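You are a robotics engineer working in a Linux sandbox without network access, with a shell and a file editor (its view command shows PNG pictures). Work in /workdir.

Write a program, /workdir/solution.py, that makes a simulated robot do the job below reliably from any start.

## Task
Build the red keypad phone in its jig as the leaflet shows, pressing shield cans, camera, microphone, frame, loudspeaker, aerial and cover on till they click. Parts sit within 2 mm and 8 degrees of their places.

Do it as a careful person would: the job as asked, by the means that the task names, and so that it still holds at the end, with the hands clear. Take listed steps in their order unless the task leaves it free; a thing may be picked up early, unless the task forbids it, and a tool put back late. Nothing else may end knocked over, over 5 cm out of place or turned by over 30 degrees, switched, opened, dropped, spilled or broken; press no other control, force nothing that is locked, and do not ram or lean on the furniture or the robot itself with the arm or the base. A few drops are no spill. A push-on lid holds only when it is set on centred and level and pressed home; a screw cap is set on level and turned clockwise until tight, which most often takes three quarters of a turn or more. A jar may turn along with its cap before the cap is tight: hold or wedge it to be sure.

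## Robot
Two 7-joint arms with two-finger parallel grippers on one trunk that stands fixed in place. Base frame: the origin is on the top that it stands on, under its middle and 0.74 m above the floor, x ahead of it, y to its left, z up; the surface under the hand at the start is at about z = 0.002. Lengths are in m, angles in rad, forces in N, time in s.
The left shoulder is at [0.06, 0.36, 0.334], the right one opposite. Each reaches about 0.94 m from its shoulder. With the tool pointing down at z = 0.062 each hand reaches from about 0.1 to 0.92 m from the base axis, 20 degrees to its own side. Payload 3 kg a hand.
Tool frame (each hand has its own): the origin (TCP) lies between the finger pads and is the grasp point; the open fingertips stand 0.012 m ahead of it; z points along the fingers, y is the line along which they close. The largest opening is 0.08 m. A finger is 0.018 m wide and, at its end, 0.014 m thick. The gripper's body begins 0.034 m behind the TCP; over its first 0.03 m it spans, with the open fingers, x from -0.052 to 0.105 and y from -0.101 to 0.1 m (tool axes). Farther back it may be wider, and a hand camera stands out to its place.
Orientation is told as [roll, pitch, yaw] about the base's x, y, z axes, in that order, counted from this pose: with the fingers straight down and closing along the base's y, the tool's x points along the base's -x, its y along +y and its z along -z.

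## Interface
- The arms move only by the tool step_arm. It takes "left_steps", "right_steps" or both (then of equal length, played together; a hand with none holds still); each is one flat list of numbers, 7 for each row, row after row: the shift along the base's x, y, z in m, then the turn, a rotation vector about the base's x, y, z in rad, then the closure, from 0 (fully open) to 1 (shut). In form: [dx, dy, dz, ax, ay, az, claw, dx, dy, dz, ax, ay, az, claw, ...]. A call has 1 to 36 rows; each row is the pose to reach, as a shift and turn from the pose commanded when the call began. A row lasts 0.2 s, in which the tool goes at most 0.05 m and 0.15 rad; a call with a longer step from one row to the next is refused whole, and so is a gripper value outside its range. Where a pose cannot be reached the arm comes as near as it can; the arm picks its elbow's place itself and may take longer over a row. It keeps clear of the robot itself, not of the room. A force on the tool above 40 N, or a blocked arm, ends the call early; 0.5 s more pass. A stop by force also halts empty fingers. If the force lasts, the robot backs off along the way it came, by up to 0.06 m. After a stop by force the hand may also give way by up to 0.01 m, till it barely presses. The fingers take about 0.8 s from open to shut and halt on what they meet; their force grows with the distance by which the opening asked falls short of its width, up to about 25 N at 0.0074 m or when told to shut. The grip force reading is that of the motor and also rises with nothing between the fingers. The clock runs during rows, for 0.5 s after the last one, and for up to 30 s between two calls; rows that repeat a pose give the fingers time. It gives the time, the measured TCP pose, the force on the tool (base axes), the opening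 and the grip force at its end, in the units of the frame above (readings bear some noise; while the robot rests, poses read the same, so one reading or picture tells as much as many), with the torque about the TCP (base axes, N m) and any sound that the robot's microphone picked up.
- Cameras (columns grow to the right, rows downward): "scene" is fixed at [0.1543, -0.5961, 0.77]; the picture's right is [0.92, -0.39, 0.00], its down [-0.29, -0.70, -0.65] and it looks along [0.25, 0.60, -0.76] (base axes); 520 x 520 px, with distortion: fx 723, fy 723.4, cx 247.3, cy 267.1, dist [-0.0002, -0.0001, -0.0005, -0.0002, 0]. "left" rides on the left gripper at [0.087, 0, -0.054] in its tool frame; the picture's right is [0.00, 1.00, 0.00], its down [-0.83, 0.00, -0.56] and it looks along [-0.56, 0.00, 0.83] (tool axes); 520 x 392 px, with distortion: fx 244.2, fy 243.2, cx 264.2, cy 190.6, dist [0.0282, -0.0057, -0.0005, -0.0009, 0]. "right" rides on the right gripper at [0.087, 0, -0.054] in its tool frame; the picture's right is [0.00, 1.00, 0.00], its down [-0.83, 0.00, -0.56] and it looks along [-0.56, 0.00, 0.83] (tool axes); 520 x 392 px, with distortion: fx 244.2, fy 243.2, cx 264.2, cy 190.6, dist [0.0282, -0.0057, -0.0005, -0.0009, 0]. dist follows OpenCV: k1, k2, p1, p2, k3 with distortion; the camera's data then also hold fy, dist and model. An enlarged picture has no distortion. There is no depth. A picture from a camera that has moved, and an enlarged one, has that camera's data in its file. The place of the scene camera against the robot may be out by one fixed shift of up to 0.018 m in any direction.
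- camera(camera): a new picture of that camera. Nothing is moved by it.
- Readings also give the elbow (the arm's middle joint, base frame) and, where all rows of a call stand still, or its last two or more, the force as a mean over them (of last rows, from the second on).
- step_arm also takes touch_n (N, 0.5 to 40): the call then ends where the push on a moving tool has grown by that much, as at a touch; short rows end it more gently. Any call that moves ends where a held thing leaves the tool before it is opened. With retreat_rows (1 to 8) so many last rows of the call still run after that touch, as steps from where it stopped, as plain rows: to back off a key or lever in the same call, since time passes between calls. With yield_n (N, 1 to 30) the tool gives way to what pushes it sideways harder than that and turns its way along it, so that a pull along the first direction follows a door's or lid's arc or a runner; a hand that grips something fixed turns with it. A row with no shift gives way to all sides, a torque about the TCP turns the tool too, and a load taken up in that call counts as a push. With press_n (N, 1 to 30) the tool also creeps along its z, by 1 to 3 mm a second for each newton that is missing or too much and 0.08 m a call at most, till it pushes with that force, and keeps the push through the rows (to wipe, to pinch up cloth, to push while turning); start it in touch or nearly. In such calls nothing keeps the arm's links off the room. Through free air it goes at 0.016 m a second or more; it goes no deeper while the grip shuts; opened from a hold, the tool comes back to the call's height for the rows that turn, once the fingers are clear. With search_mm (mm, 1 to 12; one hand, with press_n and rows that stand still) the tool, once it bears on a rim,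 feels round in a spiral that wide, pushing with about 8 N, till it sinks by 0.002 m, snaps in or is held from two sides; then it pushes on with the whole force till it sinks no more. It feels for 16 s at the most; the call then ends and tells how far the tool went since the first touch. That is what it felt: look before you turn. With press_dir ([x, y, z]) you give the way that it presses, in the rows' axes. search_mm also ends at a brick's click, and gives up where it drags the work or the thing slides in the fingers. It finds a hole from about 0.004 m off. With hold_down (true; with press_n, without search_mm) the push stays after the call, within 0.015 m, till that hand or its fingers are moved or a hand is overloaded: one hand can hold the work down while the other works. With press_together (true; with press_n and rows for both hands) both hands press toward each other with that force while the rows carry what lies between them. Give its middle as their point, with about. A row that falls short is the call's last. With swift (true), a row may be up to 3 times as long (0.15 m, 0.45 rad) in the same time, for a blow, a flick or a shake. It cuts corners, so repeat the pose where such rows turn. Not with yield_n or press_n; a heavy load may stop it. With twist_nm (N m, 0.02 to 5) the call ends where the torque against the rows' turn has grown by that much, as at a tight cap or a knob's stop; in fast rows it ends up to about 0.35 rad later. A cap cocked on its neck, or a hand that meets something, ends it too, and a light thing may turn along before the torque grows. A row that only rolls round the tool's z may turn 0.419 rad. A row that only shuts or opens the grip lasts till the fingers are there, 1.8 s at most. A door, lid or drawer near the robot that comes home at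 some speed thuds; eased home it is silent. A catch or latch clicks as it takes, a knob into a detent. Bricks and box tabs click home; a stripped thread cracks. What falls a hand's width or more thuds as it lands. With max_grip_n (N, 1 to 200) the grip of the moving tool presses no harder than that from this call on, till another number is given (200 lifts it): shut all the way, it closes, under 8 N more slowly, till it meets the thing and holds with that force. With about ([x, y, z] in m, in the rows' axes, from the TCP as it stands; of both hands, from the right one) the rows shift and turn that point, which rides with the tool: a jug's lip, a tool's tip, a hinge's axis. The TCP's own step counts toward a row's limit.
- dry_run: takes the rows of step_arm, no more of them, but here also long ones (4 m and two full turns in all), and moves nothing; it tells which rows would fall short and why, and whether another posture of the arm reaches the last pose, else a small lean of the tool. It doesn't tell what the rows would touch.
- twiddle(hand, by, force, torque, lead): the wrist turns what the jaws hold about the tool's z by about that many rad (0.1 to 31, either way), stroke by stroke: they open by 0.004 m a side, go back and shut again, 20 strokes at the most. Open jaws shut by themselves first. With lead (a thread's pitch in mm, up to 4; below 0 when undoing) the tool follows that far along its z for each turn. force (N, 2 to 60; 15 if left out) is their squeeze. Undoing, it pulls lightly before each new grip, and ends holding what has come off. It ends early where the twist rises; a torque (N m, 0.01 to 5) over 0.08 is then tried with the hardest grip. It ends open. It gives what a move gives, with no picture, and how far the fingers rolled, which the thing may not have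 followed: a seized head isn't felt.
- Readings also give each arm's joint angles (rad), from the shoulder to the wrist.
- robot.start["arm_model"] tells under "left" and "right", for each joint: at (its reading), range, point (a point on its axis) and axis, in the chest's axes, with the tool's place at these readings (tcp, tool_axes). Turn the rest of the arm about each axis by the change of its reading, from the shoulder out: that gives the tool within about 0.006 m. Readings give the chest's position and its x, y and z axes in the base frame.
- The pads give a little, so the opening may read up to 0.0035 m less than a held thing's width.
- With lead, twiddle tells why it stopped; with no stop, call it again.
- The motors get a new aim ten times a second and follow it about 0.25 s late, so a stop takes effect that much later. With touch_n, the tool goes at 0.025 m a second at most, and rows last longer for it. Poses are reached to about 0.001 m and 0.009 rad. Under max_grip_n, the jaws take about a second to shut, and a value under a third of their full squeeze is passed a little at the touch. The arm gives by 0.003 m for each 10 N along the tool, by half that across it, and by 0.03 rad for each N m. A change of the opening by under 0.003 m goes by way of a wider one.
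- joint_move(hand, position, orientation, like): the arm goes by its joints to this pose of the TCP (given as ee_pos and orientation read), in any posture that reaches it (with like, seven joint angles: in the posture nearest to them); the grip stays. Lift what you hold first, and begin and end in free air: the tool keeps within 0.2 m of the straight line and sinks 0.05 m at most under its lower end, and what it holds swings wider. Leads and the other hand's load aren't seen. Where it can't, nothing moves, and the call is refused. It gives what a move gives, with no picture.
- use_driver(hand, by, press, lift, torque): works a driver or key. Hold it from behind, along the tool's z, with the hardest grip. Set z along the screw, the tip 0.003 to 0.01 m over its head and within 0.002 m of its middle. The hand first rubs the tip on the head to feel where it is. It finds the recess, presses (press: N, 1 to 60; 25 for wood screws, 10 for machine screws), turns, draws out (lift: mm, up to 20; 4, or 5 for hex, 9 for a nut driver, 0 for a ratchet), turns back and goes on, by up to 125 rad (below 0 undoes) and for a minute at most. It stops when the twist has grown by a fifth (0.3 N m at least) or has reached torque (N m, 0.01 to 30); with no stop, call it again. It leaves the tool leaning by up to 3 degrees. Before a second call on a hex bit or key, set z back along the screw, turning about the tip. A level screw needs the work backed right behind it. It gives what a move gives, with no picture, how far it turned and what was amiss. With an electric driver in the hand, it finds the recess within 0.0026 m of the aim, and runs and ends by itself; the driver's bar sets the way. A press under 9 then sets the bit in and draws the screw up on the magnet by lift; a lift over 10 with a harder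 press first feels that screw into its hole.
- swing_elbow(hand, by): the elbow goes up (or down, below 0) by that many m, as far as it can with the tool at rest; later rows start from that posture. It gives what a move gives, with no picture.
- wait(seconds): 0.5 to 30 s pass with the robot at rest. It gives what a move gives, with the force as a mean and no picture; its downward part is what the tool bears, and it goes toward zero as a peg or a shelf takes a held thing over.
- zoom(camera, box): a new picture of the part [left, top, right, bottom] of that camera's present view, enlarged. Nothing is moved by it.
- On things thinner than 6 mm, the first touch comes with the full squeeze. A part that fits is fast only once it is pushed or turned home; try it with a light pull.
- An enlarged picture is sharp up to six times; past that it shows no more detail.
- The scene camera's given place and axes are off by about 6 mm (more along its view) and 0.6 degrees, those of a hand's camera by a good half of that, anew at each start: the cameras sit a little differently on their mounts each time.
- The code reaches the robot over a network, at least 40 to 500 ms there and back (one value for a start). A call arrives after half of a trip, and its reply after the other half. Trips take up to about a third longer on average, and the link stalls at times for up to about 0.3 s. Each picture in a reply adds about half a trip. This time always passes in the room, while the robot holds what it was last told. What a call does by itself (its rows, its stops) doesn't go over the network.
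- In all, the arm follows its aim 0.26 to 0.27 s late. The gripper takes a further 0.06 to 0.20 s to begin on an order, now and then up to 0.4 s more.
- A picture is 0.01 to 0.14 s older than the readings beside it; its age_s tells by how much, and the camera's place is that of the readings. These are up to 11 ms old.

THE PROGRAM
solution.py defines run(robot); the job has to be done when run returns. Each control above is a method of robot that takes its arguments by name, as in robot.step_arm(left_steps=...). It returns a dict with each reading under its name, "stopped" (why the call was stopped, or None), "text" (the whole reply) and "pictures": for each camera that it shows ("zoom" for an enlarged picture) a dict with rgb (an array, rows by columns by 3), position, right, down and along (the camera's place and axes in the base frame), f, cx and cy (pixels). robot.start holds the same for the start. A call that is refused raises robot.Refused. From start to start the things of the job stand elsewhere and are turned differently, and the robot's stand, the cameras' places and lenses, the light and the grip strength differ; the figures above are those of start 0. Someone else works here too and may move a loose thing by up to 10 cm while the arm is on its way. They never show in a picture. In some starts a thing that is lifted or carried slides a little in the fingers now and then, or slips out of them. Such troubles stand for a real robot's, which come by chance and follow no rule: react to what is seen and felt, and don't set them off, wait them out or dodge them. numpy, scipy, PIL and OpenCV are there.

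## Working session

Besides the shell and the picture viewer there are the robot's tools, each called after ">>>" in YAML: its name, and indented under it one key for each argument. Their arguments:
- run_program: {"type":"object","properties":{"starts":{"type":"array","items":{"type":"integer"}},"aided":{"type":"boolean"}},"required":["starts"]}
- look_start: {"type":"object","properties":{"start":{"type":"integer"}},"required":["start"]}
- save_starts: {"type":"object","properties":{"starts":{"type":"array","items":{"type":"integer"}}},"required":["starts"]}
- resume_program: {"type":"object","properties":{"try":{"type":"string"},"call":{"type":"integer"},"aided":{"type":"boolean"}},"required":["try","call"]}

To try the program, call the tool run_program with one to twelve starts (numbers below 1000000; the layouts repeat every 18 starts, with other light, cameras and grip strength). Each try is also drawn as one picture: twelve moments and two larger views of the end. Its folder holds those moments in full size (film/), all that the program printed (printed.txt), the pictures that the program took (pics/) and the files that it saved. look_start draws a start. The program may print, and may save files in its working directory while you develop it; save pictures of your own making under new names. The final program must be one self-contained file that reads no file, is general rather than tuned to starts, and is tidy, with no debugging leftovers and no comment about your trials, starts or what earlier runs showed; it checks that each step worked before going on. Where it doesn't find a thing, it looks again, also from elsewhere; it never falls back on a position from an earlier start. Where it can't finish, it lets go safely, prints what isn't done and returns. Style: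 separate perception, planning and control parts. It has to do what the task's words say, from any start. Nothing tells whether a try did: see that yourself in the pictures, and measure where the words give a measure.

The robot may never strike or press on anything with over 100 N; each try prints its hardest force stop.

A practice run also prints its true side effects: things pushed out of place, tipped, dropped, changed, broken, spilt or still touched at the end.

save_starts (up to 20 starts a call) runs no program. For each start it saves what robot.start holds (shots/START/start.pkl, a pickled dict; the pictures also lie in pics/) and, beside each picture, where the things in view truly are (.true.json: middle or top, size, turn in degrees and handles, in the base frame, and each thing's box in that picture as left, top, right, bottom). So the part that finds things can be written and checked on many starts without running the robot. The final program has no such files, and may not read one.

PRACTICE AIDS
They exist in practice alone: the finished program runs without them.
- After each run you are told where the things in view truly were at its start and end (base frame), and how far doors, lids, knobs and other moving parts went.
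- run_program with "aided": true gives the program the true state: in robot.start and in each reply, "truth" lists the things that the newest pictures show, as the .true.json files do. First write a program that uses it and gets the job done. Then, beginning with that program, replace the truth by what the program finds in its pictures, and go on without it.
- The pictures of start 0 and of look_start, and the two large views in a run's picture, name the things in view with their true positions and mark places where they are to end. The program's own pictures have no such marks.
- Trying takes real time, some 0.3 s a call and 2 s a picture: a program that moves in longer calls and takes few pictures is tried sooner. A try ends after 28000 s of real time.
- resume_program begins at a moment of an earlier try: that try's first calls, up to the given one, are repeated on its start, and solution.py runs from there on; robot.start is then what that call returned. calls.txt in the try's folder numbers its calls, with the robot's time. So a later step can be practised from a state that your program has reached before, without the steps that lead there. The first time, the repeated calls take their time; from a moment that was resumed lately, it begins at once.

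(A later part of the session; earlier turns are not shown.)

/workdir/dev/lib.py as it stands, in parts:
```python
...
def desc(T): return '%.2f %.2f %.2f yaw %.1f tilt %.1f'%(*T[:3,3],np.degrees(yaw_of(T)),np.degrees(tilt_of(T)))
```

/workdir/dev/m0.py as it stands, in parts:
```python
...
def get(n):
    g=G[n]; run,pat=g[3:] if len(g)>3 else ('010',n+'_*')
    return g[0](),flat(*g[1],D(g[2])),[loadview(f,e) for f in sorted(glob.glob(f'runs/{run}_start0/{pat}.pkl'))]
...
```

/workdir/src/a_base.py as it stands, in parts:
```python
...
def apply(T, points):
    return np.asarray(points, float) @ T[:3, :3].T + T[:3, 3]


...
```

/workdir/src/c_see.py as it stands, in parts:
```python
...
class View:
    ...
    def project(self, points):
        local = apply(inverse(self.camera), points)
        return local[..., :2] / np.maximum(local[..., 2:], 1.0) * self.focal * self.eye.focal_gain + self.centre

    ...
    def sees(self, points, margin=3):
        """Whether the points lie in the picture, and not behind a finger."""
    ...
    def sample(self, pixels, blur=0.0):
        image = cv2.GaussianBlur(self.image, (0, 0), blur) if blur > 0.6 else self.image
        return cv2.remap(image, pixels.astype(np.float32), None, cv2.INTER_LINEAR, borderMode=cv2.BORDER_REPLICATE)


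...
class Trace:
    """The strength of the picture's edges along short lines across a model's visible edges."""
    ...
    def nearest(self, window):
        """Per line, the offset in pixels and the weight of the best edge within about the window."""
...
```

```bash
cd /workdir && cat > dev/m1.py <<'E'
import sys; sys.path.insert(0,'dev')
from m0 import *
def refine(m,T,vs,n='',minshow=.13):
    out={}
    for v in vs:
        t=Trace(m,T,v,1.5); o,w=t.nearest(.5)
        P=m.points[t.index]; N=m.normals[t.index]; A=t.jacobian[:,:3]@T[:3,:3]*t.pixel_size
        for i in set(m.owners[t.index]):
            p=m.patches[i]; k=(m.owners[t.index]==i)
            foot=(abs(P[k,2]-(p.foot if p.foot is not None else -99))<1e-6)
            out.setdefault(i,[]).append(np.c_[A[k,0],A[k,1],A[k,0]*N[k,0],A[k,1]*N[k,1],A[k,2]*~foot,A[k,2]*foot,o[k]*t.pixel_size,w[k]])
    for i,r in sorted(out.items()):
        r=np.vstack(r); A,b,w0=r[:,:6],r[:,6],r[:,7]; x=np.zeros(6)
        for _ in range(12):
            w=w0/(1+((b-A@x)/.12)**2); x=np.linalg.solve(A.T*w@A+.05*np.eye(6),A.T*w@b)
        p=m.patches[i]; c=(p.outline.max(0)+p.outline.min(0))/2; s=np.ptp(p.outline,axis=0)
        fp=apply(T,m.face_points[m.face_owners==i]); cs=[np.exp(v.sample(v.project(fp[v.sees(fp)])[None])[0])-20 for v in vs if len(fp) and v.sees(fp).any()]
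        col=np.median(np.vstack(cs),0).astype(int) if cs else ''
        print('  %2d c(%.2f %.2f) size %.2f %.2f z %.2f foot %s q %.2f'%(i,*(c+x[:2]),*(s+2*x[2:4]),(p.lip or p.z)+x[4],'-' if p.foot is None else '%.2f'%(p.foot+x[5]),w.mean()),col,'*' if abs(x).max()>.2 else '')
if __name__=='__main__':
  Z={'jig':2,'shell':2,'frame':2,'cover':2,'scan':11.2,'lcan':None,'battery':None}
  for n in sys.argv[1:] or G:
    m,T,vs=get(n); f=fit(m,T,vs,2,FREE if n in('lcan','battery') else UPRIGHT); T=f.pose; z=Z.get(n,13.2)
    print(n,desc(T),'(z shift %.2f to add to all heights)'%(T[2,3]-(z or T[2,3]))); refine(m,T,vs)
E
python dev/m1.py
```

```text
jig 315.07 19.81 1.83 yaw -89.9 tilt 0.0 (z shift -0.17 to add to all heights)
   0 c(0.10 0.01) size 92.36 162.12 z 9.78 foot - q 0.51 [141 152 138] *
   1 c(-30.02 -58.05) size 5.06 12.51 z 12.99 foot 10.55 q 0.36 [37 41 43] *
   2 c(-21.47 -66.89) size 12.03 5.03 z 13.13 foot 10.59 q 0.46 [31 35 34] *
   3 c(-30.11 58.57) size 5.11 12.10 z 13.43 foot 10.37 q 0.41 [38 42 42] *
   4 c(-21.56 67.06) size 11.94 5.03 z 13.93 foot 10.35 q 0.35 [38 42 44] *
   5 c(29.89 -58.37) size 5.05 11.93 z 13.99 foot 10.33 q 0.31  *
   6 c(21.51 -66.91) size 12.49 4.88 z 13.15 foot 10.49 q 0.41 [29 32 29] *
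   7 c(29.80 58.29) size 5.60 12.23 z 13.44 foot 10.97 q 0.36  *
   8 c(21.30 66.95) size 12.12 5.03 z 13.84 foot 10.54 q 0.38 [38 42 43] *
shell 536.52 315.88 2.14 yaw -115.1 tilt 0.0 (z shift 0.14 to add to all heights)
   0 c(-0.02 -0.31) size 54.03 127.01 z 7.46 foot 0.06 q 0.57  *
   1 c(0.01 -0.17) size 50.71 125.25 z 6.51 foot - q 0.56 [135  50  46] *
   2 c(0.03 16.65) size 47.68 63.47 z 4.91 foot - q 0.67  
   3 c(0.02 16.84) size 43.72 59.29 z 4.00 foot - q 0.69 [158  62  55] *
   4 c(-0.02 53.97) size 18.30 10.30 z 4.76 foot - q 0.57  
   5 c(-0.00 53.92) size 15.59 7.66 z 3.86 foot - q 0.69 [124  45  42] 
   6 c(0.02 18.30) size 37.85 50.79 z 1.39 foot - q 0.66 [52 56 47] 
   7 c(-0.05 53.95) size 9.71 1.51 z 1.53 foot - q 0.68  *
   8 c(0.01 -38.92) size 42.61 40.74 z 0.56 foot - q 0.49  *
board 300.16 315.00 13.03 yaw -112.3 tilt 0.0 (z shift -0.17 to add to all heights)
   0 c(-0.03 0.28) size 50.16 124.26 z 0.87 foot 0.47 q 0.56 [ 59 122 101] *
   1 c(-0.02 50.30) size 11.47 11.46 z 3.53 foot - q 0.63  *
   2 c(-0.00 50.35) size 8.97 8.92 z 2.73 foot - q 0.73 [51 90 76] *
   3 c(13.97 -52.66) size 9.88 9.89 z 2.21 foot - q 0.64  *
   4 c(13.99 -52.68) size 7.46 7.47 z 1.67 foot - q 0.62 [ 54 115 101] *
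   5 c(-9.01 29.28) size 22.14 17.97 z 2.32 foot - q 0.53  
   6 c(-9.01 29.43) size 20.64 16.34 z 2.66 foot - q 0.59  
   7 c(13.53 29.34) size 13.16 10.80 z 2.30 foot - q 0.51  *
   8 c(13.54 29.43) size 11.60 9.31 z 2.69 foot - q 0.53 [47 76 66] 
   9 c(-8.88 29.17) size 17.78 13.60 z 2.58 foot - q 0.25 [56 59 53] *
  10 c(13.52 29.17) size 8.58 6.60 z 2.47 foot - q 0.20 [56 60 56] *
  11 c(-12.00 6.41) size 9.37 9.47 z 1.68 foot - q 0.46 [56 59 53] *
  12 c(2.97 7.42) size 6.27 7.43 z 1.60 foot - q 0.51 [56 60 55] *
  13 c(-15.96 -43.69) size 6.23 6.23 z 1.67 foot - q 0.65 [54 58 51] *
  14 c(15.05 4.48) size 4.11 6.14 z 2.21 foot - q 0.71 [197 205 172] *
  15 c(-6.17 -54.59) size 8.14 6.10 z 2.91 foot - q 0.62 [174 185 172] *
  16 c(-0.03 -21.53) size 17.10 27.14 z 3.25 foot - q 0.69 [171 178 146] 
  17 c(-0.03 -21.50) size 10.87 12.86 z 3.47 foot - q 0.68  
  18 c(-2.54 -17.99) size 1.34 4.17 z 3.52 foot - q 0.70  *
  19 c(-2.55 -24.99) size 1.33 4.16 z 3.50 foot - q 0.69  
  20 c(-0.03 -17.99) size 1.33 4.17 z 3.53 foot - q 0.70  *
  21 c(-0.03 -24.99) size 1.33 4.16 z 3.51 foot - q 0.68  
  22 c(2.48 -17.99) size 1.33 4.17 z 3.54 foot - q 0.68  *
  23 c(2.48 -25.01) size 1.33 4.15 z 3.52 foot - q 0.67  *
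display 266.87 240.05 13.26 yaw -118.3 tilt 0.0 (z shift 0.06 to add to all heights)
   0 c(-0.02 0.18) size 43.10 59.19 z 2.17 foot -0.63 q 0.78 [147 159 156] *
   1 c(-0.05 13.44) size 26.16 9.09 z 2.14 foot - q 0.77 [185 197 182] *
   2 c(-0.10 -19.58) size 24.05 17.67 z 2.05 foot - q 0.81 [175 122  49] *
   3 c(-0.02 -24.44) size 16.07 3.64 z 2.92 foot - q 0.65 [162 135  51] 
keypad 234.06 167.21 13.30 yaw -111.3 tilt 0.0 (z shift 0.10 to add to all heights)
   0 c(0.01 -0.11) size 49.74 46.82 z 4.44 foot 2.14 q 0.58 [165 175 164] *
   1 c(-16.86 13.98) size 9.52 10.64 z 4.60 foot - q 0.84 [ 62 131  87] 
   2 c(16.95 14.01) size 9.52 10.64 z 4.61 foot - q 0.82 [157  79  73] 
   3 c(-15.03 1.72) size 4.31 4.29 z 4.62 foot - q 0.82 [123 130 121] 
   4 c(-15.03 -4.40) size 4.29 4.30 z 4.63 foot - q 0.78 [121 128 118] 
   5 c(-15.03 -11.00) size 4.30 4.42 z 4.63 foot - q 0.78 [120 127 118] 
   6 c(-15.03 -17.62) size 4.30 4.31 z 4.63 foot - q 0.73 [121 128 120] 
   7 c(-0.03 1.72) size 4.30 4.29 z 4.64 foot - q 0.81 [119 126 114] 
   8 c(-0.03 -4.40) size 4.31 4.29 z 4.64 foot - q 0.78 [121 128 117] 
   9 c(-0.03 -11.00) size 4.30 4.43 z 4.64 foot - q 0.77 [121 128 120] 
  10 c(-0.03 -17.63) size 4.30 4.31 z 4.66 foot - q 0.73 [124 132 123] 
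  11 c(14.98 1.72) size 4.31 4.29 z 4.65 foot - q 0.79 [122 129 119] 
  12 c(14.98 -4.40) size 4.30 4.28 z 4.67 foot - q 0.76 [123 130 120] 
  13 c(14.98 -11.00) size 4.30 4.42 z 4.66 foot - q 0.77 [122 130 121] 
  14 c(14.97 -17.63) size 4.30 4.30 z 4.68 foot - q 0.72 [122 130 121] 
frame 440.34 155.57 1.60 yaw -2.3 tilt 0.0 (z shift -0.40 to add to all heights)
   0 c(0.02 -0.04) size 50.02 124.11 z 6.35 foot 0.76 q 0.32  *
   1 c(-0.00 -0.05) size 47.34 121.58 z 7.19 foot - q 0.63 [58 64 64] 
   2 c(-14.57 52.24) size 9.64 15.99 z 5.89 foot - q 0.30  *
   3 c(-14.53 52.43) size 8.02 13.69 z 5.84 foot - q 0.40 [54 60 64] *
   4 c(15.80 54.01) size 12.70 11.82 z 6.57 foot - q 0.27  *
   5 c(15.94 53.75) size 11.33 10.06 z 5.22 foot - q 0.33 [51 55 58] *
   6 c(-7.70 26.04) size 26.70 27.27 z 6.53 foot - q 0.44  
   7 c(-7.79 26.06) size 24.37 24.75 z 5.64 foot - q 0.44 [69 77 82] *
   8 c(15.26 20.04) size 13.30 12.71 z 5.94 foot - q 0.27  *
   9 c(15.33 20.04) size 11.81 10.85 z 4.32 foot - q 0.27 [60 66 69] *
  10 c(-0.01 -18.91) size 43.15 58.09 z 6.68 foot - q 0.46  *
  11 c(-0.02 -19.12) size 40.82 55.99 z 5.65 foot - q 0.48 [67 75 77] 
  12 c(-0.07 -54.84) size 42.53 12.09 z 5.55 foot - q 0.35  *
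  13 c(0.05 -54.64) size 40.94 10.45 z 4.56 foot - q 0.42 [61 69 73] *
  14 c(-0.00 50.03) size 11.92 11.94 z 4.20 foot - q 0.56  *
  15 c(-0.03 -22.09) size 15.90 26.12 z 4.01 foot - q 0.53  *
  16 c(10.12 -10.83) size 4.04 3.63 z 4.08 foot - q 0.74  
  17 c(-14.98 6.92) size 1.88 3.82 z 4.24 foot - q 0.73 [218 208 112] *
  18 c(-11.49 6.92) size 1.88 3.82 z 4.25 foot - q 0.74  *
  19 c(-7.99 6.92) size 1.89 3.80 z 4.27 foot - q 0.76  *
cover 446.46 -96.22 1.14 yaw -38.9 tilt 0.0 (z shift -0.86 to add to all heights)
   0 c(0.07 0.05) size 54.02 128.54 z 11.02 foot 0.58 q 0.38 [142  56  53] *
   1 c(0.07 50.29) size 12.86 12.81 z 11.93 foot - q 0.55 [40 45 48] 
   2 c(15.12 54.20) size 6.96 6.90 z 11.92 foot - q 0.59 [173 186 181] 
   3 c(-7.80 19.88) size 12.00 1.21 z 12.04 foot - q 0.63  
   4 c(-7.80 23.09) size 17.00 1.22 z 12.03 foot - q 0.65  
   5 c(-7.83 26.29) size 19.06 1.22 z 12.03 foot - q 0.65  
   6 c(-7.80 29.49) size 17.00 1.22 z 12.03 foot - q 0.65  
   7 c(-7.80 32.69) size 12.00 1.22 z 12.02 foot - q 0.64  
earpiece 330.14 -61.81 13.44 yaw -91.1 tilt 0.0 (z shift 0.24 to add to all heights)
   0 c(-0.02 0.02) size 14.91 6.91 z 2.64 foot 0.09 q 0.60 [45 50 50] 
   1 c(-0.03 0.01) size 8.01 5.05 z 2.81 foot - q 0.72 [140 151 144] 
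   2 c(-5.69 0.04) size 1.45 4.06 z 2.77 foot - q 0.69 [160 139  58] 
   3 c(5.69 0.01) size 1.42 4.04 z 2.79 foot - q 0.67 [163 142  58] 
microphone 284.03 -56.85 13.46 yaw -91.4 tilt 0.0 (z shift 0.26 to add to all heights)
   0 c(0.01 0.04) size 6.94 6.89 z 2.01 foot 0.13 q 0.64 [ 45  88 144] 
   1 c(-0.00 0.01) size 4.34 4.37 z 2.24 foot - q 0.81 [157 137  60] 
torch 236.10 -58.01 12.82 yaw -91.2 tilt 0.0 (z shift -0.38 to add to all heights)
   0 c(0.00 -0.02) size 9.93 8.93 z 5.63 foot 0.62 q 0.69 [156 165 150] *
   1 c(-0.02 0.00) size 2.95 2.92 z 5.77 foot - q 0.59 [151 147  70] 
aerial 234.86 -119.81 13.26 yaw -91.2 tilt 0.0 (z shift 0.06 to add to all heights)
   0 c(-0.03 -0.03) size 39.92 8.93 z 3.94 foot 0.04 q 0.68 [40 43 42] 
   1 c(10.40 -2.50) size 14.00 1.17 z 4.14 foot - q 0.84 [134  94  55] 
   2 c(-10.40 2.53) size 14.00 1.16 z 4.08 foot - q 0.88 [145 104  63] 
   3 c(12.00 2.52) size 11.00 1.17 z 4.14 foot - q 0.88 [138  98  59] 
   4 c(-12.00 -2.49) size 11.00 1.16 z 4.08 foot - q 0.85 [145 102  60] 
   5 c(10.35 -0.05) size 7.89 1.16 z 4.14 foot - q 0.81 [136  95  56] 
   6 c(-10.34 0.07) size 7.89 1.16 z 4.09 foot - q 0.79 [143 100  60] 
   7 c(2.00 -0.04) size 4.80 1.16 z 4.12 foot - q 0.89 [136  95  55] 
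   8 c(-2.04 0.06) size 4.72 1.17 z 4.11 foot - q 0.73 [137  95  56] 
   9 c(16.60 -0.09) size 1.17 5.96 z 4.73 foot - q 0.45 [126  85  43] *
  10 c(-16.76 0.11) size 1.15 6.03 z 3.91 foot - q 0.37 [138  95  50] 
  11 c(6.79 1.32) size 1.01 3.65 z 4.05 foot - q 0.38  *
  12 c(-6.83 -1.23) size 1.13 3.70 z 4.15 foot - q 0.34  
  13 c(3.78 -1.28) size 1.04 3.42 z 4.11 foot - q 0.33  
  14 c(-3.76 1.33) size 0.99 3.43 z 4.16 foot - q 0.34  
speaker 283.17 -102.90 13.05 yaw -91.0 tilt 0.0 (z shift -0.15 to add to all heights)
   0 c(-0.03 -0.04) size 23.87 23.90 z 4.06 foot 0.61 q 0.51 [42 46 48] *
   1 c(-0.01 -0.03) size 14.96 14.98 z 5.32 foot - q 0.65 [139 151 141] 
scan 328.06 -155.83 11.37 yaw -91.2 tilt 0.0 (z shift 0.17 to add to all heights)
   0 c(0.08 0.02) size 14.82 12.87 z 2.39 foot 0.01 q 0.59 [160 172 167] 
   1 c(-3.77 -3.20) size 1.02 1.05 z 2.62 foot - q 0.69 [43 46 41] 
   2 c(-3.77 3.29) size 1.04 1.04 z 2.61 foot - q 0.71 [42 46 40] 
   3 c(3.73 -3.21) size 1.04 1.05 z 2.62 foot - q 0.70 [44 49 48] 
   4 c(3.73 3.29) size 1.04 1.03 z 2.61 foot - q 0.72 [45 50 50] 
motor 282.19 -153.05 13.15 yaw -91.0 tilt 0.0 (z shift -0.05 to add to all heights)
   0 c(0.04 -0.00) size 9.81 9.89 z 2.77 foot 0.03 q 0.42 [140 147 134] 
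   1 c(0.01 -0.01) size 7.18 7.17 z 3.07 foot - q 0.66 [140 132  58] 
sim 233.69 -183.80 12.90 yaw -91.1 tilt 0.0 (z shift -0.30 to add to all heights)
   0 c(0.00 0.01) size 14.90 24.99 z 0.77 foot 0.06 q 0.49 [180 167  60] 
jack 281.25 -196.70 13.09 yaw -90.8 tilt 0.0 (z shift -0.11 to add to all heights)
   0 c(-0.06 -0.05) size 6.90 13.06 z 4.99 foot 0.63 q 0.51 [165 101  54] *
   1 c(-1.95 -2.95) size 1.22 2.21 z 5.05 foot - q 0.51 [157 136  58] 
   2 c(-1.97 3.02) size 1.22 2.26 z 5.10 foot - q 0.48 [153 131  55] 
   3 c(2.10 -3.01) size 1.36 2.28 z 5.14 foot - q 0.48 [158 139  58] 
   4 c(2.12 2.96) size 1.44 2.30 z 5.23 foot - q 0.49 [156 135  54] 
camera 327.47 -197.63 13.15 yaw -90.5 tilt 0.0 (z shift -0.05 to add to all heights)
   0 c(-0.01 -0.06) size 8.44 8.49 z 3.77 foot 0.22 q 0.42 [37 41 42] *
   1 c(-0.07 0.01) size 6.37 6.45 z 5.56 foot - q 0.44 [44 48 48] 
   2 c(-0.06 -0.14) size 3.29 3.26 z 5.79 foot - q 0.46 [45 60 82] 
lcan 353.15 -277.44 1.58 yaw -134.2 tilt 5.6 (z shift 0.00 to add to all heights)
   0 c(0.01 -0.07) size 23.83 19.86 z 2.50 foot 0.03 q 0.52 [143 154 146] 
   1 c(-5.98 -5.01) size 1.06 1.10 z 2.68 foot - q 0.66 [45 51 51] 
   2 c(-6.00 4.98) size 1.05 1.09 z 2.72 foot - q 0.67 [45 50 53] 
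   3 c(6.01 -5.00) size 1.07 1.10 z 2.61 foot - q 0.65 [43 47 46] 
   4 c(5.99 5.00) size 1.06 1.09 z 2.62 foot - q 0.67 [52 57 62] 
battery 421.27 -308.83 2.37 yaw 175.8 tilt 0.6 (z shift 0.00 to add to all heights)
   0 c(-0.00 0.05) size 40.07 55.13 z 6.23 foot 0.14 q 0.53 [ 50  77 122] *
   1 c(0.09 22.38) size 38.09 8.42 z 7.03 foot - q 0.71 [188 203 204] *
   2 c(-15.16 23.61) size 2.29 6.29 z 6.35 foot - q 0.73 [169 144  53] *
   3 c(-11.65 23.61) size 2.29 6.33 z 6.36 foot - q 0.73  *
   4 c(-8.13 23.57) size 2.32 6.29 z 6.40 foot - q 0.73 [171 146  54] 
```

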